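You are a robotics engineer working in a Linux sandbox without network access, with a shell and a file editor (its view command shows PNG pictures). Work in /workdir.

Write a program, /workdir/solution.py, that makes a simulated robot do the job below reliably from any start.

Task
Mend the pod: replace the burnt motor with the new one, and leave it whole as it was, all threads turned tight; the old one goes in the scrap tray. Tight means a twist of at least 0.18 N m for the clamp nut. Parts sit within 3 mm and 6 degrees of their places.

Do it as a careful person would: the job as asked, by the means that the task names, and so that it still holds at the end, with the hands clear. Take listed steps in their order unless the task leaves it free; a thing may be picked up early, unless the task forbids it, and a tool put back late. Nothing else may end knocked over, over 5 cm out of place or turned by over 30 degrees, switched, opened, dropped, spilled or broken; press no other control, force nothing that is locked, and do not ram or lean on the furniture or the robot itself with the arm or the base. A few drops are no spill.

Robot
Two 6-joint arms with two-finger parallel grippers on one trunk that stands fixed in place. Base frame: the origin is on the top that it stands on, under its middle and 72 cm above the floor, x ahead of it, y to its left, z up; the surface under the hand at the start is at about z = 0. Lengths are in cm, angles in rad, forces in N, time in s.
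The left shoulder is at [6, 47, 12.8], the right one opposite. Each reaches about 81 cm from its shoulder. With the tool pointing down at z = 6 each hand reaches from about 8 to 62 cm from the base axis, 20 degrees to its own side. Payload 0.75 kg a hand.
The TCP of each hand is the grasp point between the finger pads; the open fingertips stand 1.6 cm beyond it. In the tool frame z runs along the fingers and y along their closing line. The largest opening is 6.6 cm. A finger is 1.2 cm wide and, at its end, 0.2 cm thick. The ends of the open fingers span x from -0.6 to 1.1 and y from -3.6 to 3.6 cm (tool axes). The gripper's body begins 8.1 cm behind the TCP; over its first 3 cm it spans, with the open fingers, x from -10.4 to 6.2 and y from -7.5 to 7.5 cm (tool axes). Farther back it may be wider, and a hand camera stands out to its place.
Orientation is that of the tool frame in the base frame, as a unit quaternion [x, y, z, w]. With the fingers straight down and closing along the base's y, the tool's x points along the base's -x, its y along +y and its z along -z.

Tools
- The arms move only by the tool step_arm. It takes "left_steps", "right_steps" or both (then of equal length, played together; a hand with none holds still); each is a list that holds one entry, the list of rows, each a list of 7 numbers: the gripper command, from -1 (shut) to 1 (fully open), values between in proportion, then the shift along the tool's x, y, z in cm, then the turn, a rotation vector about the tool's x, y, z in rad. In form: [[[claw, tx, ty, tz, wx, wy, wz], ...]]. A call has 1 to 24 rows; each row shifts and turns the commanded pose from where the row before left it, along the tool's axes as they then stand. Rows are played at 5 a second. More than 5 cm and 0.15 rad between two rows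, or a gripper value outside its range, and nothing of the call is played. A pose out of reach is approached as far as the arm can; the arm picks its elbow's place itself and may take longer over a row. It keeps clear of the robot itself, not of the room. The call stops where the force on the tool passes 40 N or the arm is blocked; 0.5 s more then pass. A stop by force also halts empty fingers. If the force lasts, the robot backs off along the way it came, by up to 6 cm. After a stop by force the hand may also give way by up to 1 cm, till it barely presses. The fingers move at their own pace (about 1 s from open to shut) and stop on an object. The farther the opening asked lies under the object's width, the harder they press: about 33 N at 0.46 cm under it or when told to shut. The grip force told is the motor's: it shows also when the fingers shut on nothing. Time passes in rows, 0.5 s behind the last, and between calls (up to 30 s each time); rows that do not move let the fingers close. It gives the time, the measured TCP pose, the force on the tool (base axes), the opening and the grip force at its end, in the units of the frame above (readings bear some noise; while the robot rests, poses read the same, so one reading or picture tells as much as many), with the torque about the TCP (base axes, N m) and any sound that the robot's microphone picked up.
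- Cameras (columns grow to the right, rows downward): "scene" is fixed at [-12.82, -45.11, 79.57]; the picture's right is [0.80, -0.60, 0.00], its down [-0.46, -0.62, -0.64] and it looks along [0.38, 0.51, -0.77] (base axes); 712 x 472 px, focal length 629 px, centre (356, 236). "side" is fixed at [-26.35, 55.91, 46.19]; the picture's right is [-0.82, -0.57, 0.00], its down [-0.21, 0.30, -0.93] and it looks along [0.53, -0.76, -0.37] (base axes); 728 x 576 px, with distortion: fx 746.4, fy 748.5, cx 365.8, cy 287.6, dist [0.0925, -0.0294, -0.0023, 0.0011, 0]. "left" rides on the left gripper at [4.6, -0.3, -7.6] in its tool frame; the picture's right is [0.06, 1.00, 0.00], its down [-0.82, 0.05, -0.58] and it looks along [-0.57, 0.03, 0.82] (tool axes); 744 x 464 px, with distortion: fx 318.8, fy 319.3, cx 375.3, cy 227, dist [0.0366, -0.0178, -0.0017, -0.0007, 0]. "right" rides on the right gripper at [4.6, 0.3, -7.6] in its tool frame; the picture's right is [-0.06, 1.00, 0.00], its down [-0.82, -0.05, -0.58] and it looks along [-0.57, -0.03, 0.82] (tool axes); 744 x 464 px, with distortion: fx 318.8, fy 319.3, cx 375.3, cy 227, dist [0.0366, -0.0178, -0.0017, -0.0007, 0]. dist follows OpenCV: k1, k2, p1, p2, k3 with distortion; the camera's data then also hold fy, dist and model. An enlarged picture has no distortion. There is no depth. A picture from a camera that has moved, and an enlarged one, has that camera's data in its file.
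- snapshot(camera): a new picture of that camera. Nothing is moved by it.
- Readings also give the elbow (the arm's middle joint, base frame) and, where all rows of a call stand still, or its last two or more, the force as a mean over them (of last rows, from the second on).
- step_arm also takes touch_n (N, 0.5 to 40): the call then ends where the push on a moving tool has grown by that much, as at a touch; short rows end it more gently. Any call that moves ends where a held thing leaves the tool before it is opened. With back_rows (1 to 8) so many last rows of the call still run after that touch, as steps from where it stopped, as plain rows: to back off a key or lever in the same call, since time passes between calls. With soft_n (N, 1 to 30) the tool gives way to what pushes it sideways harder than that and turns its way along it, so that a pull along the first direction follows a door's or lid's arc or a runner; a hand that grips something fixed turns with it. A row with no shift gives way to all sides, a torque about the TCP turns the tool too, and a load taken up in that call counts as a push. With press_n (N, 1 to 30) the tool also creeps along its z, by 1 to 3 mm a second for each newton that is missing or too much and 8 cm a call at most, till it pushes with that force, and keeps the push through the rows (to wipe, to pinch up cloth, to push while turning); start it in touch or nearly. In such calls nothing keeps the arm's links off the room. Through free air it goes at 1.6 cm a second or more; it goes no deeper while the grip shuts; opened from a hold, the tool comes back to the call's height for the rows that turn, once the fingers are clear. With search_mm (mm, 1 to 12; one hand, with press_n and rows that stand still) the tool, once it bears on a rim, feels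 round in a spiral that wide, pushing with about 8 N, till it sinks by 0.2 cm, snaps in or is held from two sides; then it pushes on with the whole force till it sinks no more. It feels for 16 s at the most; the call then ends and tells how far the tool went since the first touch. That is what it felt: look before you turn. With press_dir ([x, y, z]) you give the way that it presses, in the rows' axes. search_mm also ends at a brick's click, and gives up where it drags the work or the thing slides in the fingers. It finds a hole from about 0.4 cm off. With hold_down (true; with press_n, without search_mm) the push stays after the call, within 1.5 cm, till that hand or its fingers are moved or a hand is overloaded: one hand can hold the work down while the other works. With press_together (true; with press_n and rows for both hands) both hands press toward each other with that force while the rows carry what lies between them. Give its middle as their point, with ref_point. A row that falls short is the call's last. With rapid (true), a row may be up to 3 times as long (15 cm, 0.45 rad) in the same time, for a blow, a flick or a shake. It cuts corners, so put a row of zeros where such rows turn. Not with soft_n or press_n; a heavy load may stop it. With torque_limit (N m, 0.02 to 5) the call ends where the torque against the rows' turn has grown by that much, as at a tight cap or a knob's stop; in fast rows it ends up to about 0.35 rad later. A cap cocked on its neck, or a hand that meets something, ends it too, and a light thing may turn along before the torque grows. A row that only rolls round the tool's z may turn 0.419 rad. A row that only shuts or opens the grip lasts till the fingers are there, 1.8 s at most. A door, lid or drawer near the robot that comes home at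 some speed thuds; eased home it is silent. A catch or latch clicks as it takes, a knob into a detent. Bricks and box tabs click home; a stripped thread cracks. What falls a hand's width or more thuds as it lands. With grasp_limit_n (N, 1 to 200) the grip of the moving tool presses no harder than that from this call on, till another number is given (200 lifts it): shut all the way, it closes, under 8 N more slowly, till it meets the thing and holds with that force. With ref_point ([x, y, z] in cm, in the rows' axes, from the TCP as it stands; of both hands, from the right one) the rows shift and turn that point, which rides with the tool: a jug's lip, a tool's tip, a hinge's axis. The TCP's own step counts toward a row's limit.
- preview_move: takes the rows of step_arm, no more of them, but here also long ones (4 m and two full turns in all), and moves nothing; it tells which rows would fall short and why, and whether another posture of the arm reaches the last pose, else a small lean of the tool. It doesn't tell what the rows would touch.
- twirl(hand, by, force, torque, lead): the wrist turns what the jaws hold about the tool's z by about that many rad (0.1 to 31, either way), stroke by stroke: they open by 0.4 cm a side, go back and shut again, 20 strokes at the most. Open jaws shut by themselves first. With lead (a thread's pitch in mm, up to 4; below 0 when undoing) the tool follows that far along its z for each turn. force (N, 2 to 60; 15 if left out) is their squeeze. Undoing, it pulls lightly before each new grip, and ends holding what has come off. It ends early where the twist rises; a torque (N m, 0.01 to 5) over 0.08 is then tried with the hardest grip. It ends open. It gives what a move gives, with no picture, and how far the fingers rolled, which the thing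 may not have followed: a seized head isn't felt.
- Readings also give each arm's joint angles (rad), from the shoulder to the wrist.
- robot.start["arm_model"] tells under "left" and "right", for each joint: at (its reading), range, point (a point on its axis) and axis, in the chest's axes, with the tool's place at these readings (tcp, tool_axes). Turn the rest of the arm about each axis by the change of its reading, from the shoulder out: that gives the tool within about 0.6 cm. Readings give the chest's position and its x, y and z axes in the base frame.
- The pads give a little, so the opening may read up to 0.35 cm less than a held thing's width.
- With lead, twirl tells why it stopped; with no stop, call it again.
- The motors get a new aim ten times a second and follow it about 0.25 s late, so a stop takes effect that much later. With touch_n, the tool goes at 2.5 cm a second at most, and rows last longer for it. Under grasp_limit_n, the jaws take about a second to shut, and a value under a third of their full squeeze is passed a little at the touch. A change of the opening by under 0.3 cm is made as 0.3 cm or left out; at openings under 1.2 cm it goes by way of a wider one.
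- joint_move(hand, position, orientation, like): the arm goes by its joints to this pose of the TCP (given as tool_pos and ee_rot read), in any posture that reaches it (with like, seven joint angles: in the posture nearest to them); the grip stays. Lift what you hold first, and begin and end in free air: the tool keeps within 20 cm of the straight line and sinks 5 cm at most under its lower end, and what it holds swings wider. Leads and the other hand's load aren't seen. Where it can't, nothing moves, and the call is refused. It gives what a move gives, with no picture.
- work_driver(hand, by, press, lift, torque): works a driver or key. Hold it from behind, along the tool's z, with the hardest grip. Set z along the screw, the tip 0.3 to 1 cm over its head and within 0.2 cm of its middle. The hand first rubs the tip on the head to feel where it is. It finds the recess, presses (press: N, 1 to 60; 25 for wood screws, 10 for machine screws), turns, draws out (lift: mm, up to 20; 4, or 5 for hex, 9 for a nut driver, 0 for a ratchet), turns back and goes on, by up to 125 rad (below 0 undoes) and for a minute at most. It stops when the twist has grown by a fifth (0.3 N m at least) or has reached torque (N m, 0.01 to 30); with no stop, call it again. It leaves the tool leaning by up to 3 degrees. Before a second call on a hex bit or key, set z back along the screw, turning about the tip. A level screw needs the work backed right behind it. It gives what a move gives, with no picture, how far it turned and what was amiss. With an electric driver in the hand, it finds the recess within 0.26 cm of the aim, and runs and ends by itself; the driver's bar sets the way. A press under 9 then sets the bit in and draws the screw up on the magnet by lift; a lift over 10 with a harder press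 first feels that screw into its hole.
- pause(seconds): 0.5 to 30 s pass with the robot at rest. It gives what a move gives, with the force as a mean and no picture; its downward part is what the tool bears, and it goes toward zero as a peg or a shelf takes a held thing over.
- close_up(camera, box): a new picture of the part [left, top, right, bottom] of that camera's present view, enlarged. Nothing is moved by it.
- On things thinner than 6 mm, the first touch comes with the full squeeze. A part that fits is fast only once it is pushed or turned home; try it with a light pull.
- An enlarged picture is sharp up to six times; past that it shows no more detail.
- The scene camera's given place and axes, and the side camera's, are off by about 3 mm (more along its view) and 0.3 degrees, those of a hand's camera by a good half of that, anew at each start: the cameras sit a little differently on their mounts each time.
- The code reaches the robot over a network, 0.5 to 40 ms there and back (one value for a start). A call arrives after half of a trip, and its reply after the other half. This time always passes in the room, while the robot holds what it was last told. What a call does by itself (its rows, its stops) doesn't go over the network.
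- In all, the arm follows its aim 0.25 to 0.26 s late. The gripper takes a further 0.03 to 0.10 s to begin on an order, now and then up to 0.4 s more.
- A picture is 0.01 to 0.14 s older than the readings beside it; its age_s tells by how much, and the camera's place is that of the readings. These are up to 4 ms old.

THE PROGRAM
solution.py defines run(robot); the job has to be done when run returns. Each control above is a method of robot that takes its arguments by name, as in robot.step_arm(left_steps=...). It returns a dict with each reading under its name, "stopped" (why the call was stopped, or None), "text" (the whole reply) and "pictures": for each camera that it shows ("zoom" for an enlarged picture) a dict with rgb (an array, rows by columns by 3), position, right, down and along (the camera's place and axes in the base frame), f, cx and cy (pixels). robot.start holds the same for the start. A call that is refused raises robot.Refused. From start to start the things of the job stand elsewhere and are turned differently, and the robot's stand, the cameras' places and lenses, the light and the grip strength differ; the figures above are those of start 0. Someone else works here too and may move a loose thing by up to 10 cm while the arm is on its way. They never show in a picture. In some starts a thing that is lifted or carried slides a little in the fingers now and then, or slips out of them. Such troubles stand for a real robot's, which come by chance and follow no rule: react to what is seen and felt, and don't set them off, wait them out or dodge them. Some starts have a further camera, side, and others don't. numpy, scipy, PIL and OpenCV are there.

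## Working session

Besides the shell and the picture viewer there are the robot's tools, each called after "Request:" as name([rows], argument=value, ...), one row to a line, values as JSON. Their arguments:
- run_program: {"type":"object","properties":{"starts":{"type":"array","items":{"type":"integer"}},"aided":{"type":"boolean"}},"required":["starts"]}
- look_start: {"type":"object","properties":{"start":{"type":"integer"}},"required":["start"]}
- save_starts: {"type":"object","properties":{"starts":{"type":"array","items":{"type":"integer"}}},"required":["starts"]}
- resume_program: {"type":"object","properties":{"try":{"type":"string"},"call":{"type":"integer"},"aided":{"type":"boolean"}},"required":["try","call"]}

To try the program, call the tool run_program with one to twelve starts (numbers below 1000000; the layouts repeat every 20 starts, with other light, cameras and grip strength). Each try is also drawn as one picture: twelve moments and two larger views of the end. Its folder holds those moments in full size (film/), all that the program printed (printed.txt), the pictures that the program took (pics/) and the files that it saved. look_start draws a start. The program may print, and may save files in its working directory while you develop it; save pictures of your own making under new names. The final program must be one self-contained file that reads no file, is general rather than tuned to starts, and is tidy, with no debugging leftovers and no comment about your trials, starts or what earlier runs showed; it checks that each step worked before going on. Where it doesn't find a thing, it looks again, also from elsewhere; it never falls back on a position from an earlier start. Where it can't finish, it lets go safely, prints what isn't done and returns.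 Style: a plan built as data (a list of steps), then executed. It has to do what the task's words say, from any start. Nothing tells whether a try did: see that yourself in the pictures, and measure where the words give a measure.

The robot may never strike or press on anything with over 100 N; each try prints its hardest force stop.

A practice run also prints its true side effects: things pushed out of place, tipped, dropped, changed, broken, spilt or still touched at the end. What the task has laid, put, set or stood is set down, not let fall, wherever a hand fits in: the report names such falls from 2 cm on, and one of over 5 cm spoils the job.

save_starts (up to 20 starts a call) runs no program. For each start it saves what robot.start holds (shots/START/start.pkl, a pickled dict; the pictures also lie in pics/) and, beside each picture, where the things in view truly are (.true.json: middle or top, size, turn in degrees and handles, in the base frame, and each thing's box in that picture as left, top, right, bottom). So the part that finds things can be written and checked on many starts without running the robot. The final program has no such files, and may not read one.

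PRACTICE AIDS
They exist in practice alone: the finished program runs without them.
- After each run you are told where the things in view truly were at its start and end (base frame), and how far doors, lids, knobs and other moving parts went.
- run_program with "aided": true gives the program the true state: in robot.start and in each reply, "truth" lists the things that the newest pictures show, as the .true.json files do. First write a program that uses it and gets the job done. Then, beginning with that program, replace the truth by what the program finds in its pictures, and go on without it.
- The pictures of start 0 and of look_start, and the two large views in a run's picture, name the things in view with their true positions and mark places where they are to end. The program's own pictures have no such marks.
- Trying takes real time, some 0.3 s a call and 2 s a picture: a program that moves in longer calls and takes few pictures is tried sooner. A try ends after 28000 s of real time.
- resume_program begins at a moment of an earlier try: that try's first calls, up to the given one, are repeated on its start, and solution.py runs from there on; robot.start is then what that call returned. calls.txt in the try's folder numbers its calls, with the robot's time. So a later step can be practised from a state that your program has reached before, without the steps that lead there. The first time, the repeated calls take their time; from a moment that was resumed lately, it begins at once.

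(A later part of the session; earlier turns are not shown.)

```bash
cd /workdir && cat src/f_job.py
```

```text
# ---------------------------------------------------------------- the job

WIDTHS = {"nut": 2.54, "clamp": 2.0, "burnt motor": 2.8, "new motor": 2.8}
# Heights over its seat at which a part is looked at and lined up on its way down.
STAGES = {"nut": (1.9, 1.15), "clamp": (2.5, 1.75), "new motor": (2.7, 1.4)}
TCP = np.zeros(3)
THREAD = 0.6
STROKE = 2.9
SQUEEZE = 30
TWIST = 0.26
SEATED = (0.1, 0.1, 0.3, 0.02, 0.02, 0.03)
# Where each hand looks from when it searches the board: x, y to its own side, and how far it is turned inward.
SWEEP = [(24, 24, 0.0), (22, 8, 0.3), (30, 12, 1.6), (36, 16, 2.4), (36, 24, -1.2)]
HELD = (0.25, 0.25, 0.25, 0.1, 0.1, 0.1)


def grips(name):
    """The ways to hold a part: a cost, and the tool's pose in the part's frame."""
    if name == "nut":
        return [(0, flat(0, 0, 0.75 + FINGERTIPS[2], spin) @ DOWN) for spin in np.radians(range(0, 360, 45))]
    if name == "clamp":
        return [(spin / 100, flat(0, 0, 0.78, np.radians(spin)) @ DOWN @ pose(-FINGERTIPS)) for spin in (0, 180)]
    return [(abs(lean) / 40 + abs(along + 0.6) / 3 + (spin < 0) / 2,
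             flat(0, along, 1.1, np.radians(spin)) @ pose(turn=(0, np.radians(lean), 0)) @ DOWN @ pose((0, 0, 0.5) - FINGERTIPS))
            for spin in (90, -90) for lean in range(-30, 31, 10) for along in (-1.35, -1.0, -0.6)]


class Job:
    def __init__(self, robot):
        self.robot, self.bench = robot, Bench()
        self.places = self.bench.places
        self.arms = [Arm(robot, side) for side in ("left", "right")]
        self.fixed_cameras = [camera for camera in ("scene", "side") if camera in robot.start["pictures"]]
        self.busy = list(self.arms)
        self.searches = Counter()

    # ---- seeing

    def outlooks(self):
        """Views of the board: first as things stand, then with the arms out of the way, then from over each part of it."""
        for arm in self.busy:
            if arm.calibrated:
                self.travel(arm, arm.leaned(raised(arm.pose, max(0, MAT_HEIGHT + 11 - arm.pose[2, 3]))))
                yield self.look(arm)
        for _ in range(2):
            for camera in self.fixed_cameras:
                view = View(self.robot.snapshot(camera=camera)["pictures"][camera], camera)
                self.bench.note_board(view)
                yield view
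            self.withdraw()
        for arm in self.arms:
            for x, y, yaw in SWEEP:
                side = np.sign(arm.shoulder[1])
                self.travel(arm, flat(x, side * y, MAT_HEIGHT + 14, -side * yaw) @ DOWN)
                view = self.look(arm)
                self.bench.note_board(view)
                yield view

    def enlarged(self, view, point):
        """A close-up about a point, where the view is too coarse there for a small part."""
        zoom = min(22 / view.scale(point), 5.5)
        if zoom < 1.5:
            return view
        corner = np.clip(view.pixels(place(inv(view.pose), point)) - view.size / zoom / 2, 0, view.size * (1 - 1 / zoom))
        box = [int(value) for value in (*corner, *corner + view.size / zoom)]
        closer = View(self.robot.close_up(camera=view.camera, box=box)["pictures"]["zoom"], view.camera)
        closer.pose, closer.foreground = view.pose, view.foreground
        return closer

    def locate(self, name):
        """Finds a thing that has no known place. Each search for it leaves out one more of the first views."""
        for view in islice(self.outlooks(), self.searches[name], None):
            fits = [self.bench.spot(view if name in ("pod", "tray") else self.enlarged(view, middle), name, middle)
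                    for middle in self.bench.candidates(view, name)]
            print('   spot', name, view.camera, 'p%s' % self.robot.pic, ['%.2f/%d' % (fit.share, fit.count) for fit in fits])  #dbg
            fits = [fit for fit in fits if fit.share > 0.6 and fit.count > 30]
            if fits:
                where = max(fits, key=lambda fit: fit.share).where
                self.places[name] = flat(*where[:2, 3], MAT_HEIGHT, yaw_of(where))
                self.searches[name] += 1
                print('   LOCATE', name, (inv(self.places['pod']) @ where)[:3, 3], np.degrees(yaw_of(where)), self.robot.true(name))  #dbg
                return
        raise Trouble(f"the {name} wasn't found")

    def look(self, arm):
        """Takes a picture by a hand's camera. Where the pod shows, it tells where the hand truly is."""
        view, pod = arm.picture(), self.places.get("pod")
        if pod is None:
            return view
        if arm.held:
            self.places[arm.held] = arm.pose @ arm.load
        tries = [([pod], 12, 1)]
        if norm(arm.pose[:2, 3] - pod[:2, 3]) < 9:
            tries.append(([pod @ flat(0, 0, z, yaw) for z in (-0.7, 0, 0.7) for yaw in (-0.07, 0, 0.07)], 48, 3))
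        for guesses, reach, tried in tries:
            fit = match(view, POD, guesses, (0.7, 0.7, 0.7, 0.03, 0.03, 0.03), self.bench.bodies("pod"), reach, tried)
            if fit.share > 0.6 and fit.count > 110:
                arm.correct(pod @ inv(fit.where) @ arm.pose)
                view.pose, view.anchored = arm.pose @ arm.mount, True
                break
        self.robot.keep(pose=view.pose, mount=arm.mount, opening=arm.opening, places=dict(self.places), held=arm.held)  #dbg
        print('   look p%d %s %.2f/%d' % (self.robot.pic, arm.side[0], fit.share, fit.count), 'tcp', (inv(pod) @ arm.pose)[:3, 3], 'yaw %.0f' % np.degrees(yaw_of(arm.pose @ DOWN)), 'err', arm.error[:3], np.degrees(arm.error[3:]), 'w', arm.opening)  #dbg
        return view

    def sight(self, arm, name, guess, slack):
        """Looks for a thing near a guessed pose, from close by; tells whether it is there and notes just where."""
        view = self.look(arm)
        guess = arm.pose @ arm.load if guess is None else guess
        fit = match(view, SHAPES[name], [guess], slack, self.bench.bodies(name), 9 if slack is SEATED else 36, 3)
        self.robot.keep(part=(name, fit.where), guess=guess, slack=slack)  #dbg
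        print('   sight', name, '%.2f/%d' % (fit.share, fit.count), 'moved', fit.where[:3, 3] - guess[:3, 3], np.degrees(turn_of(fit.where @ inv(guess))), 'in pod', (inv(self.places['pod']) @ fit.where)[:3, 3], np.degrees(turn_of(inv(self.places['pod']) @ fit.where)), '|', self.robot.true(name))  #dbg
        if fit.share < (0.6 if name == "clamp" else 0.45) or fit.count < 25:
            return False
        self.places[name] = fit.where
        return True

    def expect(self, arm, name, guess, slack):
        if not self.sight(arm, name, guess, slack):
            del self.places[name]
            raise Trouble(f"the {name} isn't seen where it should be")
        return self.places[name]

    def sight_load(self, arm):
        """Sees how a part sits in the fingers, where it may have slid; gives its pose."""
        if self.sight(arm, arm.held, None, HELD):
            arm.load = inv(arm.pose) @ self.places[arm.held]
        return arm.pose @ arm.load

    # ---- moving

    def travel(self, arm, goal):
        """Goes to the lowest clear pose over a goal, and on the way no higher than the things there ask."""
        for other in self.busy[:]:
            if other is not arm:
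                self.park(other)
        self.busy = [arm]
        self.cross(arm, goal, 1.5)

    def cross(self, arm, goal, pace):
        things, outfit, room = self.bench.obstacles(arm.held), arm.outfit(), 1.2 if arm.held else 2.0
        self.rise(arm)
        way = arm.way(raised(goal, clear_height(things, outfit, goal, room)), pace)
        levels = np.array([where[2, 3] for where in way])
        needed = levels + [clear_height(things, outfit, where, room) for where in way]
        needed = np.minimum(np.maximum.accumulate(needed), np.maximum.accumulate(needed[::-1])[::-1])
        arm.follow([arm.leaned(raised(where, lift)) for where, lift in zip(way, needed - levels)])
        print('   travel off', arm.off(way[-1]))  #dbg

    def rise(self, arm):
        """Goes straight up till the hand and what it holds are clear of everything."""
        things, outfit, start = self.bench.obstacles(arm.held), arm.outfit(), arm.pose
        tight, height = (clear_height(things, outfit, start, room) for room in (0.45, 1.2 if arm.held else 2.0))
        if tight > 0 and not arm.glide(raised(start, min(tight, 1.5)), push=14):
            raise Trouble(f"the {arm.side} hand is held down")
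        if arm.off(raised(start, height))[2] < -0.4:
            arm.move(raised(start, height), 0.3)
        if height > 0.4: print('   rise', round(height, 2), arm.off(raised(start, height)), arm.reading('contact_force'))  #dbg

    def park(self, arm):
        self.cross(arm, flat(26, np.sign(arm.shoulder[1]) * 30, 24) @ DOWN, 2.0)
        self.busy.remove(arm)

    def meet_pod(self, arm):
        """An arm's first errand: it learns how its camera sits and how far off its readings are."""
        if not arm.calibrated:
            pod = self.places["pod"]
            outward = arm.outward(pod)[:2]
            point = arm.shoulder[:2] + outward * min(arm.distance(pod) - 3, 50)
            self.travel(arm, flat(*point, MAT_HEIGHT + 11, np.arctan2(*outward[::-1])) @ DOWN)
            self.look(arm)
            arm.calibrate()
            self.look(arm)

    # ---- handling parts

    def nearer_arm(self, where):
        return min(self.arms, key=lambda arm: arm.distance(where))

    def choose_grip(self, name, *ends):
        """An arm and a grip for a part that serve at both ends of its way, or None."""
        things, hand, options = self.bench.obstacles(name), Cluster([(fingers(WIDTHS[name] + 0.8) + PALM, np.eye(4))]), []
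        for cost, grip in grips(name):
            room = min(things.clearance(hand, end @ grip) for end in ends)
            for arm in self.arms:
                reach = max(arm.distance(end @ grip @ WRIST) for end in ends)
                if room > 0.15 and reach < 60:
                    cost_here = cost - 3 * min(room, 0.3) + max(reach - 48, 0) / 8 + (arm not in self.busy) / 3
                    options.append((cost_here + norm(gap(arm.pose, ends[0] @ grip)[3:]) / 20, arm, grip))
        for _, arm, grip in sorted(options, key=lambda option: option[0]):
            if all(arm.reaches(end @ grip) for end in ends):
                return arm, grip
        return None

    def take(self, arm, name, grip):
        print('  take', name, arm.side)  #dbg
        self.meet_pod(arm)
        seated = self.is_seated(name)
        arm.grip(WIDTHS[name] + 0.8)
        self.travel(arm, self.places[name] @ grip)
        entry = clear_height(Cluster([(SHAPES[name], self.places[name])]), arm.outfit(), self.places[name] @ grip, 0.6)
        for height in (entry + 1, entry):
            if seated and name == "burnt motor":
                self.look(arm)
            else:
                self.expect(arm, name, self.rested(self.places[name]), SEATED if seated else LYING if tilt_of(self.places[name]) < 0.1 else HELD)
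            goal = self.rested(self.places[name]) @ grip
            arm.settle(raised(goal, height), 0.07, 0.3)
        if not arm.glide(goal):
            raise Trouble(f"the fingers don't get down beside the {name}")
        arm.settle(goal, 0.08, 0.2)
        print('   settled', arm.off(goal))  #dbg
        arm.grip(0, SQUEEZE)
        if abs(arm.opening - WIDTHS[name] + 0.1) > 0.3:
            raise Trouble(f"the fingers didn't get hold of the {name}")
        arm.held, arm.load = name, inv(arm.pose) @ self.places[name]

    @staticmethod
    def rested(where):
        return levelled(where) if tilt_of(where) < 0.1 else where

    def let_go(self, arm):
        name, arm.held = arm.held, None
        self.places[name] = arm.pose @ arm.load
        arm.grip(WIDTHS[name] + 0.8)

    def set_down(self, arm, goal):
        name = arm.held
        self.travel(arm, goal @ inv(arm.load))
        self.sight_load(arm)
        arm.settle(raised(goal, 1) @ inv(arm.load), 0.25, 0.4)
        arm.glide(raised(goal, -1.5) @ inv(arm.load), arm.load[:3, 3])
        self.let_go(arm)
        self.expect(arm, name, levelled(self.places[name]), LYING)

    def lower_into_seat(self, arm, seat):
        """Lines a part up over its seat and lowers it; where it lands on a rim, it is lined up anew."""
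        name = arm.held
        self.travel(arm, self.nearest(seat, arm) @ inv(arm.load))
        self.sight_load(arm)
        for height in STAGES[name]:
            for _ in range(3):
                arm.settle(raised(self.nearest(seat, arm), height) @ inv(arm.load), 0.04, 0.2, arm.load[:3, 3])
                if norm(self.sight_load(arm)[:2, 3] - seat[:2, 3]) < 0.06:
                    break
        for attempt in range(5):
            arm.glide(raised(self.nearest(seat, arm), -0.8) @ inv(arm.load), arm.load[:3, 3], 9)
            off = self.sight_load(arm)[:3, 3] - seat[:3, 3]
            if off[2] < (0.5 if name == "new motor" and attempt > 1 else 0.15):
                return
            print('   blocked', off)  #dbg
            beyond = pose(np.r_[-0.3 * off[:2], off[2] + 0.2]) @ self.nearest(seat, arm)
            arm.settle(beyond @ inv(arm.load), 0.04, 0.15, arm.load[:3, 3])
        raise Trouble(f"the {name} doesn't go down into its place")

    def nearest(self, seat, arm):
        return flat(*seat[:3, 3], yaw_of(arm.pose @ arm.load)) if arm.held == "nut" else seat

    def seat(self, name):
        return self.places["pod"] @ SEATS[name]

    def in_tray(self, name):
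        return flat(*self.places["tray"][:2, 3], MAT_HEIGHT + 0.4, yaw_of(levelled(self.places[name])))

    def is_seated(self, name):
        return norm(self.places[name][:3, 3] - self.seat(name)[:3, 3]) < 0.2 and tilt_of(self.places[name]) < 0.08

    def holder(self, name):
        return next((arm for arm in self.arms if arm.held == name), None)

    def can_bring(self, name, goal):
        arm = self.holder(name)
        return arm.reaches(goal @ inv(arm.load)) if arm else self.choose_grip(name, self.places[name], goal)

    def fetch(self, name, goal):
        """Takes a part with a hand that can bring it to the goal; where no hand can, it goes by way of the mat."""
        if not self.can_bring(name, goal):
            spot = self.aside(name, goal)
            self.set_down(self.fetch(name, spot), spot)
        if not self.holder(name):
            choice = self.choose_grip(name, self.places[name], goal)
            if not choice:
                raise Trouble(f"no hand can bring the {name} there")
            self.take(choice[0], name, choice[1])
        return self.holder(name)

    def aside(self, name, *bound):
        """A free spot on the mat that a part can be brought to, and from there to where it is bound.

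        It is near, and well within the reach of the arms concerned.
        """
        ends = [self.places[name], *bound]
        spots = self.bench.spots(yaw_of(levelled(ends[0])))
        points = np.array([spot[:2, 3] for spot in spots])
        costs = np.mean([norm(points - end[:2, 3]) for end in ends], 0) + 2 * np.maximum(TRUNK + 9 - norm(points), 0)
        costs += 2 * np.max([norm(points - self.nearer_arm(end).shoulder[:2]) for end in ends], 0).clip(46)
        for room in (3.5, 1.8):
            for spot in self.bench.free(name, [spots[k] for k in np.argsort(costs) if costs[k] < costs.min() + 50 / room], room):
                if self.can_bring(name, spot) and all(self.choose_grip(name, spot, goal) for goal in bound):
                    return spot
        raise Trouble(f"there is no room for the {name}")

    def recover(self):
        """After a trouble: frees the empty hand and finds what is missing."""
        for arm in self.busy:
            if arm.held and arm.opening < 1.0:
                print('   SLIP', arm.held, (inv(self.places['pod']) @ arm.pose @ arm.load)[:3, 3])  #dbg
                del self.places[arm.held]
                arm.held = None
            if arm.held == "nut" and self.nut_on_stud():
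                self.let_go(arm)
            if not arm.held:
                arm.grip(max(arm.opening + 0.8, 3.4))
                self.rise(arm)
        for name in SHAPES:
            if name not in self.places:
                self.locate(name)

    # ---- the nut

    def nut_height(self):
        return self.places["nut"][2, 3] - self.seat("nut")[2, 3]

    def nut_on_stud(self):
        return norm(self.places["nut"][:2, 3] - self.seat("nut")[:2, 3]) < 0.3 and self.nut_height() < THREAD + 0.3

    def over_stud(self, arm):
        """The tool's pose for turning the nut: the fingertips have to pass over the clamp's hump."""
        height = max(1.12, self.nut_height() + 0.85) + FINGERTIPS[2]
        return raised(flat(*self.seat("nut")[:3, 3], yaw_of(arm.pose @ DOWN)), height) @ DOWN

    def go_to_stud(self):
        """The arm that is at the stud; where none is, the nearer one goes there."""
        for arm in self.busy:
            if norm(arm.off(self.over_stud(arm), TCP) * (1, 1, 0.5)) < 0.6:
                return arm
        arm = self.nearer_arm(self.seat("nut"))
        self.meet_pod(arm)
        arm.grip(WIDTHS["nut"] + 0.9)
        self.travel(arm, self.over_stud(arm))
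        self.look(arm)
        arm.settle(raised(self.over_stud(arm), 0.9), 0.07, 0.3, TCP)
        return arm

    def regrip(self, arm, roll, force):
        """Lets go of the nut, turns the wrist to this angle, sees how high the nut stands and takes hold again."""
        arm.held = None
        arm.grip(WIDTHS["nut"] + 0.9)
        if arm.off(self.over_stud(arm), TCP)[2] < -0.12:
            arm.settle(self.over_stud(arm), 0.1, 0.1, TCP)
        if arm.roll(roll, torque_limit=0.15):
            raise Trouble("the open fingers met something by the nut")
        self.expect(arm, "nut", raised(self.seat("nut"), self.nut_height()), SEATED)
        arm.settle(self.over_stud(arm), 0.09, 0.1, TCP)
        arm.grip(0, force)
        if abs(arm.opening - WIDTHS["nut"] + 0.1) > 0.3:
            raise Trouble("the fingers didn't get hold of the nut")

    def lifts_off(self, arm):
        """Lifts the nut by a few millimetres; tells whether it comes without the pod, which only stands in its blocks."""
        start, error = arm.pose, arm.error
        arm.grip(0, SQUEEZE)
        self.places["nut"] = raised(self.seat("nut"), THREAD)
        arm.held, arm.load = "nut", inv(start) @ self.places["nut"]
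        arm.glide(raised(start, 0.55), TCP, 7)
        if self.look(arm).anchored and self.sight_load(arm)[2, 3] > self.seat("nut")[2, 3] + THREAD + 0.25:
            return True
        arm.error, arm.held, self.places["nut"] = error, None, raised(self.seat("nut"), THREAD)
        arm.glide(start, TCP)
        return False

    # ---- the steps

    def survey(self):
        for name in ("pod", "tray", "new motor"):
            self.locate(name)
            for part in ("nut", "clamp", "burnt motor"):
                self.places[part] = self.seat(part)

    def unscrew(self, name):
        if not self.nut_on_stud():
            return
        arm, high = self.go_to_stud(), 0
        for stroke in range(14):
            self.regrip(arm, STROKE, 200 if self.nut_height() < 0.15 else 20)
            high += self.nut_height() > THREAD - 0.17
            if arm.roll(-STROKE, torque_limit=0.9):
                raise Trouble("the nut doesn't turn")
            print('   stroke', arm.off(self.over_stud(arm), np.zeros(3)), arm.reading('contact_force'), arm.reading('wrist_torque'), arm.opening)  #dbg
            if high >= 2 and self.lifts_off(arm):
                self.rise(arm)
                arm.roll(0)
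                self.sight_load(arm)
                return
        raise Trouble("the nut doesn't come off")

    def put_aside(self, name):
        if self.places[name][2, 3] > MAT_HEIGHT + 0.4 or tilt_of(self.places[name]) > 0.1:
            spot = self.aside(name)
            self.set_down(self.fetch(name, spot), spot)

    def scrap(self, name):
        arm = self.fetch(name, self.in_tray(name))
        self.travel(arm, self.in_tray(name) @ inv(arm.load))
        self.sight(arm, "tray", self.places["tray"], LYING)
        self.set_down(arm, self.in_tray(name))

    def fit(self, name):
        if not self.is_seated(name):
            arm = self.fetch(name, self.seat(name))
            self.lower_into_seat(arm, self.seat(name) @ pose((0, -0.03 * (name == "clamp"), 0)))
            self.let_go(arm)
            self.expect(arm, name, self.seat(name), SEATED)
        if not self.is_seated(name):
            raise Trouble(f"the {name} doesn't sit in its place")

    def screw_on(self, name):
        if not self.nut_on_stud():
            top = raised(self.seat(name), THREAD - 0.05)
            arm = self.fetch(name, flat(*top[:3, 3], yaw_of(self.places[name])))
            self.travel(arm, self.nearest(top, arm) @ inv(arm.load))
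            arm.roll(-STROKE)
            self.lower_into_seat(arm, top)
            arm.roll(STROKE, torque_limit=0.15)
            self.let_go(arm)
        arm = self.go_to_stud()
        for stroke in range(10):
            self.regrip(arm, -STROKE, 12)
            stopped = arm.roll(STROKE, torque_limit=0.12)
            print('   stroke', stopped, arm.joints[5], arm.off(self.over_stud(arm), np.zeros(3)), arm.reading('contact_force'), arm.reading('wrist_torque'), arm.opening)  #dbg
            if stopped and self.nut_height() < 0.2:
                return
        raise Trouble("the nut doesn't run down")

    def tighten(self, name):
        """Turns the nut on in small steps till the twist, less the wrist's own friction, has stayed well over the mark."""
        arm, tight = self.go_to_stud(), 0
        arm.grip(WIDTHS[name] + 0.9)
        arm.roll(-1.2)
        arm.roll(-1.1)
        friction = np.clip(arm.reading("wrist_torque")[2], 0, 0.1)
        print('   friction', arm.reading("wrist_torque"))  #dbg
        self.regrip(arm, -1.0, 200)
        while tight < 3 and arm.joints[5] < 0.8:
            arm.roll(arm.aim[5] + 0.02)
            twist = arm.reading("wrist_torque")[2] - friction
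            tight += (twist > TWIST) + 2 * (twist > TWIST + 0.1)
            print('   tight', arm.joints[5], round(arm.aim[5], 3), arm.reading('contact_force'), arm.reading('wrist_torque'), arm.opening, self.robot.true(name))  #dbg
        arm.roll(arm.joints[5])
        arm.grip(WIDTHS[name] + 0.9)
        self.expect(arm, name, self.seat(name), SEATED)
        if tight < 3 or not self.is_seated(name):
            raise Trouble("the nut isn't tight")

    def withdraw(self):
        for arm in self.busy[:]:
            self.park(arm)


PLAN = [
    ("find the pod, the tray and the new motor", Job.survey),
    ("unscrew the clamp nut", Job.unscrew, "nut"),
    ("put the clamp nut aside", Job.put_aside, "nut"),
    ("take the clamp off", Job.put_aside, "clamp"),
    ("lay the burnt motor in the scrap tray", Job.scrap, "burnt motor"),
    ("fit the new motor", Job.fit, "new motor"),
    ("fit the clamp", Job.fit, "clamp"),
    ("screw the clamp nut on", Job.screw_on, "nut"),
    ("tighten the clamp nut", Job.tighten, "nut"),
    ("take the hands away", Job.withdraw),
]


def run(robot):
    robot = Spy(robot)  #dbg
    job = Job(robot)
    first = robot.resume(job)  #dbg
    for number, (title, step, *things) in enumerate(PLAN):
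        if number < first: continue  #dbg
        robot.checkpoint(job, number, title)  #dbg
        for attempt in range(6):
            try:
                if attempt:
                    job.recover()
                step(job, *things)
                break
            except Trouble as trouble:
                print(f"Trouble: {title}: {trouble}")
        else:
            print(f"Not done: {title}")
            return
    print("Done.")
```

```bash
cd /workdir && cat w/dbg.py; echo -------; cat w/off.py; echo ------; cat w/o2.py; echo ------; cat dev.py; cat w/log.sh; cat w/show.py; ls w
```

```text
# ---- development logging
import pickle as _pickle, time as _time, os as _os
np.set_printoptions(precision=2, suppress=True, linewidth=250)
RESUME = None
import builtins as _b
_out = open('log.txt', 'w')
def print(*a):
    _b.print(*a, file=_out, flush=True)
    if not str(a[0]).startswith((' ', '==')): _b.print(*a)
class Spy:
    def __init__(self, robot):
        self._r = robot; self.Refused = robot.Refused; self.n = 0; self.pic = None; self.start = robot.start; self.state = None
        if RESUME:
            self.state = _pickle.load(open('/workdir/runs/%s/state%d.pkl' % RESUME, 'rb')); self.start = self.state['start']; self.n = self.state['n']
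        self.truth = {}; self.note(robot.start); self.last = robot.start
        self.log = open('calls.log', 'w'); self.t0 = _time.time()
    def note(self, r):
        for t in r.get('truth') or []:
            if 'centre' in t: self.truth[t['name']] = t
    def true(self, name):
        key = {'nut': 'clamp nut', 'clamp': 'motor clamp', 'tray': 'scrap tray'}.get(name, name)
        t, p = self.truth.get(key), self.truth.get('teal work board')
        if not t or not p: return ''
        return 'true %s yaw %s tilt %s' % (np.round(np.array(t['centre']) - p['centre'] + (4, 0, -0.5), 1), t['yaw'] + 90, t['tilt'])
    def __getattr__(self, name):
        f = getattr(self._r, name)
        def call(**kw):
            r = f(**kw); self.n += 1
            short = {k: (v if not k.endswith('_steps') else '%d rows g%.2f sum %s' % (len(v[0]), v[0][-1][0], np.round(np.sum(v[0], 0)[1:], 3))) for k, v in kw.items()}
            side = kw.get('hand') or ('left' if 'left_steps' in kw else 'right')
            line = '%d %s %s' % (self.n, name, short)
            if 'time_s' in r:
                self.last = r
                extra = [l for l in r['text'].split('\n') if not l.startswith(('left_', 'right_', 'chest', 'time_s', 'left joints', 'right joints'))]
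                line += '\n      t%.1f p%s F%s T%s w%s g%s q%s stop=%s %s' % (r['time_s'], r[side + '_tool_pos'], r[side + '_contact_force'], r[side + '_wrist_torque'], r[side + '_grip_width'], r[side + '_grip_force'], r[side + '_joint angles'], r['stopped'], extra)
                extra = [l for l in extra if 'changed by as much' not in l and 'stops so far' not in l and 'head pan' not in l]
                if extra: print('  [%d %s] %s' % (self.n, name, extra))
            if r.get('pictures'):
                self.pic = self.n
                for c, p in r['pictures'].items():
                    cv2.imwrite('p%04d.png' % self.n, p['rgb'][:, :, ::-1])
                    _pickle.dump(dict(pic={k: v for k, v in p.items() if k != 'rgb'}, cam=kw.get('camera'), truth=r.get('truth')), open('p%04d.pkl' % self.n, 'wb'))
            self.note(r)
            self.log.write(line + '\n'); self.log.flush()
            return r
        return call
    def keep(self, **data):
        name = 'p%04d.pkl' % self.pic
        d = _pickle.load(open(name, 'rb')); d.update(data); _pickle.dump(d, open(name, 'wb'))
    def checkpoint(self, job, number, title):
        print('== step %d %s (call %d, %.0f s, real %.0f s)' % (number, title, self.n, self.last.get('time_s', 0), _time.time() - self.t0))
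        plain = lambda o, *skip: {k: v for k, v in vars(o).items() if k not in skip}
        start = dict(self.start, pictures={k: None for k in self.start['pictures']})
        _pickle.dump(dict(n=self.n, start=start, arms=[dict(plain(a, 'robot', 'reply'), reply={k: v for k, v in a.reply.items() if k != 'pictures'}) for a in job.arms], bench=plain(job.bench),
                          job=plain(job, 'robot', 'bench', 'places', 'arms', 'busy'), busy=[a.side for a in job.busy]), open('state%d.pkl' % number, 'wb'))
    def resume(self, job):
        if not self.state: return 0
        for a, d in zip(job.arms, self.state['arms']): vars(a).update(d)
        vars(job.bench).update(self.state['bench']); job.places = job.bench.places; vars(job).update(self.state['job'])
        job.busy = [a for a in job.arms if a.side in self.state['busy']]
        return RESUME[1]
-------
# offline harness: a Job without a robot
import glob, pickle, json, os, time
for _f in sorted(glob.glob('/workdir/src/[a-f]_*.py')):
    exec(compile(open(_f).read(), _f, 'exec'))
np.set_printoptions(precision=2, suppress=True, linewidth=200)
class Fake:
    def __init__(self, s): self.start = pickle.load(open('/workdir/shots/%d/start.pkl' % s, 'rb'))
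def job_at(s):
    job = Job(Fake(s))
    tr = {t['name']: t for t in json.load(open('/workdir/shots/%d/pics/000_scene.true.json' % s))['things'] if 'centre' in t}
    pod = flat(*tr['motor clamp']['centre'][:2], 2)
    job.places.update({'pod': pod, 'tray': pod @ flat(-.5, 19.5, 0), 'new motor': pod @ flat(-3.8, -18.5, 0, np.pi / 2)})
    for p in ('nut', 'clamp', 'burnt motor'): job.places[p] = job.seat(p)
    job.bench.board = (pod[:2, 3] + [(-12.5, -31), (20.5, -31), (20.5, 31), (-12.5, 31)]).astype(np.float32)
    return job
LAYOUTS = [0, 1, 2, 5, 6, 11, 14, 16, 17]
------
# kinematic dry run of the plan with random displacements
exec(open('/workdir/w/off.py').read())
import sys, builtins
VERB = len(sys.argv) > 3
def print(*a):
    if VERB and str(a[0]).startswith('  take'): builtins.print(*a)
def follow(self, poses):
    path = self.postures(poses); self.joints = self.aim = path[-1]; self.read = poses[-1]; self.trace += [p[2, 3] for p in poses] if self.held else []
Arm.trace = []
Arm.follow = follow
Arm.settle = lambda self, goal, *a, **k: self.move(goal)
def glide(self, goal, point=FINGERTIPS, push=8):
    self.postures([goal])
    if self.held and goal[2, 3] < self.pose[2, 3]: goal = raised(goal, 0.8 if push == 9 else 1.5)
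    self.move(goal); return True
Arm.glide = glide
def grip(self, opening, force=200): self.opening = opening or WIDTHS[Job.now] - 0.1
Arm.grip = grip
def roll(self, to, **k):
    to = np.clip(to, -2.95, 2.95); self.read = self.read @ pose(turn=(0, 0, to - self.joints[5])); self.joints = np.r_[self.joints[:5], to]; self.aim = self.joints; return False
Arm.roll = roll
Arm.calibrate = lambda self: setattr(self, 'calibrated', True)
def look(self, arm):
    if arm.held: self.places[arm.held] = arm.pose @ arm.load
Job.look = look
def sight(self, arm, name, guess, slack):
    self.look(arm); self.places[name] = arm.pose @ arm.load if guess is None else guess; return True
Job.sight = sight
_take = Job.take
def take(self, arm, name, grip):
    Job.now = name; self.story.append('%s:%s@(%.0f,%.0f)' % (arm.side[0], name[:3], *(self.places[name][:2, 3] - self.places['pod'][:2, 3]))); _take(self, arm, name, grip)
Job.take = take
def disturb(job, name, rng):
    shape = Cluster([(SHAPES[name], np.eye(4))]); things = Cluster(job.bench.bodies(name)[1:])
    for _ in range(100):
        a, r = rng.uniform(0, 6.28), rng.uniform(5, 10)
        w = pose((r * np.cos(a), r * np.sin(a), 0)) @ job.places[name] @ flat(0, 0, 0, rng.normal() * 0.15)
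        if min(map(job.bench.inset, place(w, shape.points))) > 0 and things.clearance(shape, w) > 1.0:
            job.places[name] = w; return
def dry(s, seed):
    job = job_at(s); job.story = []; rng = np.random.default_rng(seed); Arm.trace.clear()
    try:
        arm = job.go_to_stud(); Job.now = 'nut'; arm.move(job.over_stud(arm)); arm.roll(-2.9); arm.grip(0)
        arm.held, arm.load = 'nut', inv(arm.pose) @ job.places['nut']; job.rise(arm); arm.roll(0); job.look(arm)
        job.put_aside('nut'); job.put_aside('clamp'); job.scrap('burnt motor')
        for name in ('new motor', 'clamp', 'nut'):
            if seed: disturb(job, name, rng)
            if name != 'nut': job.fit(name)
        top = raised(job.seat('nut'), .55); arm = job.fetch('nut', flat(*top[:3, 3], yaw_of(job.places['nut'])))
        job.travel(arm, job.nearest(top, arm) @ inv(arm.load)); arm.roll(-2.9); job.lower_into_seat(arm, top); job.let_go(arm); job.withdraw()
        res = 'ok'
    except Trouble as t: res = 'FAIL %s %s' % (t, {k: (v[:2, 3] - job.places['pod'][:2, 3]).round(1).tolist() for k, v in job.places.items()})
    builtins.print(s, seed, job.places['pod'][:2, 3], ' '.join(job.story), 'top %.1f' % max(Arm.trace), res, flush=True)
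for seed in range(int(sys.argv[1]), int(sys.argv[2])):
    for s in LAYOUTS: dry(s, seed)
------
import glob, pickle, json, os
for _f in sorted(glob.glob('/workdir/src/[a-e]_*.py')):
    exec(compile(open(_f).read(), _f, 'exec'))
np.set_printoptions(precision=3, suppress=True, linewidth=170)
def load(name):
    """name without extension -> (View, meta)"""
    rgb = cv2.imread(name + '.png')[:, :, ::-1].copy()
    if os.path.exists(name + '.pkl'):
        d = pickle.load(open(name + '.pkl', 'rb')); pic = dict(d['pic'])
    else:
        d = {}; pic = json.load(open(name + '.json'))
    pic['rgb'] = rgb
    v = View(pic, d.get('cam')); v.raw = rgb
    return v, d
def tool_of(r, h):
    return pose(r[h + '_tool_pos'], Rotation.from_quat(r[h + '_ee_rot']).as_rotvec())
def draw(view, bodies, scale=1, img=None, unit=1.0, only=None):
    im = cv2.resize(view.raw[:, :, ::-1], None, fx=scale, fy=scale, interpolation=cv2.INTER_CUBIC) if img is None else img
    for i, (s, w) in enumerate(bodies):
        if only is not None and i not in only: continue
        o = Outline(view, s, w, bodies[:i] + bodies[i + 1:], 4.0 * unit)
        if not len(o.points): continue
        px = view.pixels(place(w, o.points))
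        off, c = o.edges(view, px, round(3 * unit))
        for p, ok in zip(px, (np.abs(off) < 1.5 * unit) & (c > 0.2)):
            cv2.circle(im, tuple(np.round(((p + 0.5) * scale - 0.5) * 8).astype(int).tolist()), 8, (0, 255, 0) if ok else (255, 0, 255), -1, cv2.LINE_AA, 3)
    return im
def tile(ims, cols, name='w/t.png', scale=1.0):
    h = max(i.shape[0] for i in ims); w = max(i.shape[1] for i in ims)
    ims = [cv2.copyMakeBorder(i, 0, h - i.shape[0], 0, w - i.shape[1], 0) for i in ims]
    while len(ims) % cols: ims.append(ims[0] * 0)
    im = np.vstack([np.hstack(ims[r:r + cols]) for r in range(0, len(ims), cols)])
    cv2.imwrite('/workdir/' + name, cv2.resize(im, None, fx=scale, fy=scale, interpolation=cv2.INTER_AREA) if scale != 1 else im)
def wire(view, bodies, scale=1, img=None, col=(0, 255, 255)):
    im = cv2.resize(view.raw[:, :, ::-1], None, fx=scale, fy=scale, interpolation=cv2.INTER_CUBIC) if img is None else img
    for solids, w in bodies:
        for s in solids:
            P = place(w, s.points)
            if P[:, 2].min() < 1: continue
            px = (view.pixels(P) + 0.5) * scale - 0.5
            cv2.polylines(im, [np.round(cv2.convexHull(px.astype(np.float32)) * 8).astype(np.int32)], True, col, 1, cv2.LINE_AA, 3)
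    return im
#!/bin/bash
# log.sh run from_step to_step : compact log
d=$(ls -d /workdir/runs/$1* | head -1); f=$d/log.txt; [ -f $f ] || f=$d/printed.txt
awk -v a=$2 -v b=$3 '/^== step/{on=($3>=a && $3<=b)} on' $f | grep -v -e 'glide off' -e 'stops so far' -e 'travel off' -e ' rise ' -e settled -e "head pan" | sed -e 's/  */ /g' -e 's/\[ /[/g' -e 's/ \]/]/g' -e 's/ err .*\] w / w /' -e 's/moved .* in pod/pod/' | cut -c1-${4:-170}
exec(open('/workdir/dev.py').read())
import sys
run=sys.argv[1]; ims=[]
for n in sys.argv[2:]:
    v,d=load('runs/%s/p%04d'%(run,int(n))); b=Bench()
    if 'pose' not in d: ims.append(v.raw[:,:,::-1].copy()); continue
    b.places=dict(d['places'])
    if 'part' in d: b.places[d['part'][0]]=d['part'][1]
    bodies=[(g,inv(d['pose'])@w) for g,w in b.bodies()]+[(fingers(d['opening']),inv(d['mount']))]
    im=draw(v,bodies,1.25); cv2.putText(im,n,(10,30),0,1,(0,255,255),2); ims.append(im)
tile(ims,2 if len(ims)>1 else 1)
a_fit.pkl
all.png
an2.py
an3.py
an4.py
an5.py
an6.py
an7.py
arm0.pkl
arm1.pkl
ba.py
c1.py
c2.py
c3.py
c_vision_v1.py
crop.py
dbg.py
e10.py
e11.py
e12.py
e2.py
e3.py
e4.py
e5.py
e6.py
e7.py
e8.py
e9.py
ev.py
ex_common.py
fing.pkl
fing2.pkl
log.sh
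m0.py
m1.py
m1b.py
m2.py
m3.py
m4.py
m5.py
m6.py
o1.py
o2.py
o2a.txt
o2b.txt
off.py
show.py
src_023
src_025
t.png
t.py
t1.py
tri.py
x1.py
x2.py
x3.py
```

```bash
cd /workdir && diff w/src_025/e_bench.py src/e_bench.py; diff w/src_025/d_arm.py src/d_arm.py; ls runs | tail -30; cat runs/025_start114/printed.txt | head -50
```

```text
4,6c4,10
< # A colour by which a thing is spotted, and where on the thing that colour lies.
< CUES = {"pod": ("red", (0, 0, 4.4)), "tray": ("yellow", (0, 0, 1.2)), "nut": ("brass", (0, 0, 0.75)),
<         "clamp": ("red", (0, 0, 0.5)), "burnt motor": ("scorch", (0, -0.6, 1.8)), "new motor": ("paper", (0, -0.6, 1.8))}
---
> # The colours by which a thing is spotted, and about where on the thing they lie.
> CUES = {"pod": (["red"], (0, 0, 4.4)), "tray": (["yellow"], (0, 0, 1.2)),
>         "nut": (["brass"], (0, 0, 0.75)), "clamp": (["red"], (0, 0, 0.5)),
>         "burnt motor": (["scorch", "brass"], (0, -0.3, 1.1)), "new motor": (["paper", "green"], (0, -0.6, 1.1))}
> # How far a thing may be off its expected pose: along and about the base's axes.
> SEATED = (0.1, 0.1, 0.3, 0.02, 0.02, 0.03)
> HELD = (0.25, 0.25, 0.25, 0.1, 0.1, 0.1)
7a12,24
> FALLEN = (2, 2, 0.7, 0.3, 0.3, 0.3)
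> 
> 
> def tumbles(name):
>     """The ways that a fallen part may be turned."""
>     if name == "nut":
>         angles = [(yaw, tilt, 0) for tilt in (20, 45, 70, 90) for yaw in range(0, 360, 60 if tilt < 30 else 24)]
>     elif name == "clamp":
>         angles = product(range(0, 180, 15), range(-44, 45, 22), (0, 35, -35, 90, -90, 145, -145, 180))
>     else:
>         rolls = (0, 60, -60) if name == "burnt motor" else (0, 45, -45, 90, -90, 180)
>         angles = product(range(0, 360, 15), range(-44, 45, 22), rolls)
>     return [pose(turn=turn) for turn in Rotation.from_euler("ZXY" if "motor" in name else "ZYX", list(angles), True).as_rotvec()]
11c28
<     """Where the things stand, in the base frame. A thing that is in a hand or lost has no place here."""
---
>     """Where the things stand or were last known to be, in the base frame."""
16d32
<         self.floor = flat(0, 0, MAT_HEIGHT)
19c35
<         return [(MAT, self.floor)] + [(SHAPES[name], where) for name, where in self.places.items() if name not in without]
---
>         return [(MAT, flat(0, 0, MAT_HEIGHT))] + [(SHAPES[name], where) for name, where in self.places.items() if name not in without]
22c38,39
<         return Cluster(self.bodies(*without) + [(LEAFLET, flat(self.board[:, 0].max(), 0, 0))] * ("pod" in self.places))
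---
>         leaflet = [(LEAFLET, flat(self.board[:, 0].max(), 0, 0))] if "pod" in self.places else []
>         return Cluster(self.bodies(*without) + leaflet)
27c44
<             points = view.on_level(np.c_[columns, rows] * 3, self.floor[2, 3])[:, :2]
---
>             points = view.on_level(np.c_[columns, rows] * 3, MAT_HEIGHT)[:, :2]
35,36c52,53
<         """Points where a thing may lie: patches of its colour and islands on the mat, mainly those clear of known things."""
<         colour, point = CUES[name]
---
>         """Points where a thing may lie: patches of its colours and islands on the mat, mainly those clear of known things."""
>         colours, point = CUES[name]
39,40c56,57
<         known = [(solids, back @ where) for solids, where in self.bodies(name)] + view.foreground
<         for image in (view.likeness(colour, size), view.islands(size))[:1 if name in ("pod", "tray") else 2]:
---
>         known = [(solids, back @ where) for solids, where in self.bodies(name)]
>         for image in [view.likeness(colour, size) for colour in colours] + [view.islands(size)] * (name in SEATS):
42a60
>             middles = middles[first_hit(view.foreground, place(back, middles))[0] < 0]
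50c68
<         """Looks for a thing that lies about a point, turned any way."""
---
>         """Looks for a thing that lies upright on the mat about a point, turned any way."""
53,58c71,87
<         reach = 3 * int((1.7 if name == "tray" else 0.6) * view.scale(middle) + 1)
<         return match(view, SHAPES[name] + self.mounted(name), guesses, LYING, self.bodies(name), reach, 3)
< 
<     def mounted(self, name):
<         return [Solid(solid.colour, place(SEATS[part], solid.points), solid.traced)
<                 for part in ("clamp", "nut", "burnt motor") for solid in SHAPES[part]] if name == "pod" else []
---
>         reach = 3 * int((1.7 if name == "tray" else 0.7) * view.scale(middle) + 1)
>         mounted = [Solid(solid.colour, place(SEATS[part], solid.points), solid.traced)
>                    for part in ("clamp", "nut", "burnt motor") for solid in SHAPES[part]] if name == "pod" else []
>         return match(view, SHAPES[name] + mounted, guesses, LYING, self.bodies(name), reach, 3)
> 
>     def spot_fallen(self, view, name, middle):
>         """Looks for a part that has come to rest in any pose, on whatever lies in the line of sight to a point."""
>         others, solids = self.bodies(name), SHAPES[name]
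>         things, shape = Cluster(others), Cluster([(solids, np.eye(4))])
>         line = np.linspace(view.pose[:3, 3], middle, 100)
>         middle = line[np.argmax(np.r_[things.room(line[:-1]) < 0.9, True])]
>         guesses = [pose(middle) @ turn @ pose(np.negative(CUES[name][1])) for turn in tumbles(name)]
>         rough = view.reduced(max(1.0, view.scale(middle) / (14 if name == "nut" else 9)))
>         fits = [match(view, solids, [fit.where], FALLEN, others, 3, 1)
>                 for fit in matches(rough, solids, guesses, FALLEN, others, 21, 24)[:6]]
>         print('     fallen', ['%.2f/%d room %.1f tilt %.0f' % (fit.share, fit.count, things.clearance(shape, fit.where), np.degrees(tilt_of(fit.where))) for fit in fits])  #dbg
>         return [fit for fit in fits if -0.9 < things.clearance(shape, fit.where) < 0.7]
60,61c89,90
<     def spots(self, yaw):
<         """Poses all over the mat."""
---
>     def spots(self):
>         """Points all over the mat."""
63,64c92,93
<         return [flat(x, y, MAT_HEIGHT, yaw) for x in np.arange(low[0], high[0], 1.0) for y in np.arange(low[1], high[1], 1.5)
<                 if self.inset((x, y)) > 2.5]
---
>         points = product(np.arange(low[0], high[0], 1.0), np.arange(low[1], high[1], 1.5))
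>         return np.array([point for point in points if self.inset(point) > 2.5])
67c96
<         """Those spots where a part has this much room all round."""
---
>         """Those poses in which a part has this much room all round."""
70c99,115
<                 if things.clearance(shape, spot) > room and min(map(self.inset, place(spot, shape.points))) > room)
---
>                 if things.room(spot[:3, 3]) > room and min(map(self.inset, place(spot, shape.points[::4]))) > room
>                 and things.clearance(shape, spot) > room)
> 
>     def detours(self, name, start, end):
>         """Points to pass so that a carried part is more over the open mat than on the straight way, the best first."""
>         things, around = Cluster(self.bodies(name)[1:]), np.radians(np.arange(0, 360, 15))
>         ring = place(self.places["pod"], np.c_[1.5 + 11 * np.cos(around), 12 * np.sin(around), 0 * around])[:, :2]
> 
>         def risk(*corners):
>             total = 0
>             for a, b in zip(corners, corners[1:]):
>                 points = np.array([(*point, MAT_HEIGHT + z) for point in np.linspace(a, b, 20) for z in (1, 3, 5, 7)])
>                 total += norm(b - a) * (1 + 12 * np.mean(things.room(points) < 1.5))
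>             return total
> 
>         risks = np.array([risk(start, point, end) for point in ring])
>         return [ring[k] for k in np.argsort(risks) if risks[k] < 0.8 * risk(start, end) and self.inset(ring[k]) > 2]
73,74c118,119
< def clear_height(things, outfit, where, room):
<     """How far the hand has to be over a pose to have this much room."""
---
> def clear_height(things, outfit, where, room, lifted=raised):
>     """How far the hand has to be lifted from a pose to have this much room."""
76c121
<     while height < 15 and (lack := room - things.clearance(outfit, raised(where, height))) > 0:
---
>     while height < 15 and (lack := room - things.clearance(outfit, lifted(where, height))) > 0:
16a17,20
> def hand(opening, *load):
>     return Cluster([(fingers(opening) + PALM, np.eye(4)), *load])
> 
> 
212,213c216,217
<     def glide(self, goal, point=FINGERTIPS, push=8):
<         """Goes straight up or down to a goal in short steps; tells whether it got there.
---
>     def glide(self, goal, point=FINGERTIPS, push=8, way=UP):
>         """Goes straight along a way, or against it, to a goal in short steps; tells whether it got there.
217c221
<         height = self.off(goal, point)[2]
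---
>         height = self.off(goal, point) @ way
219c223
<         first, last = self.postures([raised(goal, height), raised(goal, height + sense * 0.25 * count)])
---
>         first, last = self.postures([pose(way * (height + sense * 0.25 * steps)) @ goal for steps in (0, count)])
225,226c229,231
<             behind = sense * (height - shift[2])
<             forces.append(-sense * self.reading("contact_force")[2])
---
>             aside, left = shift - way * (shift @ way), -sense * shift @ way
>             behind = sense * height + left
>             forces.append(-sense * self.reading("contact_force") @ way)
231c236
<             if -sense * shift[2] < 0.08:
---
>             if left < 0.08:
233,235c238,240
<             planned, fix = min(0.25, -sense * shift[2]), np.zeros(6)
<             if norm(shift[:2]) > 0.06 and forces[-1] < 6:
<                 fix[3:5] = -0.5 * np.linalg.solve(self.slopes(point)[:2, 3:5], np.clip(shift[:2], -0.2, 0.2))
---
>             planned, fix = min(0.25, left), np.zeros(6)
>             if norm(aside) > 0.06 and forces[-1] < 6:
>                 fix[3:5] = -0.5 * np.linalg.solve(self.slopes(point)[:2, 3:5], np.clip(aside[:2], -0.2, 0.2))
267c272
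<     def outfit(self, opening=None, load=None):
---
>     def outfit(self):
269,270c274
<         bodies = [(fingers(opening or self.opening) + PALM, np.eye(4))]
<         return Cluster(bodies + ([(SHAPES[self.held], self.load)] if self.held else []))
---
>         return hand(self.opening, *[(SHAPES[self.held], self.load)] if self.held else [])
016_start0
017_start0
018_start0
019_start0
020_start0
021_start0
021_start2
022_start0
022_start5
023_start1
023_start11
023_start14
023_start17
023_start24
023_start3
023_start5
023_start6
024_start0
025_start100
025_start101
025_start102
025_start103
025_start105
025_start106
025_start107
025_start111
025_start114
025_start116
025_start117
025_start118
Trouble: put the clamp nut aside: the nut left the fingers
Trouble: put the clamp nut aside: the nut wasn't found
Trouble: put the clamp nut aside: the nut wasn't found
Trouble: put the clamp nut aside: the nut wasn't found
Trouble: put the clamp nut aside: the nut wasn't found
Trouble: put the clamp nut aside: the nut wasn't found
Not done: put the clamp nut aside
```

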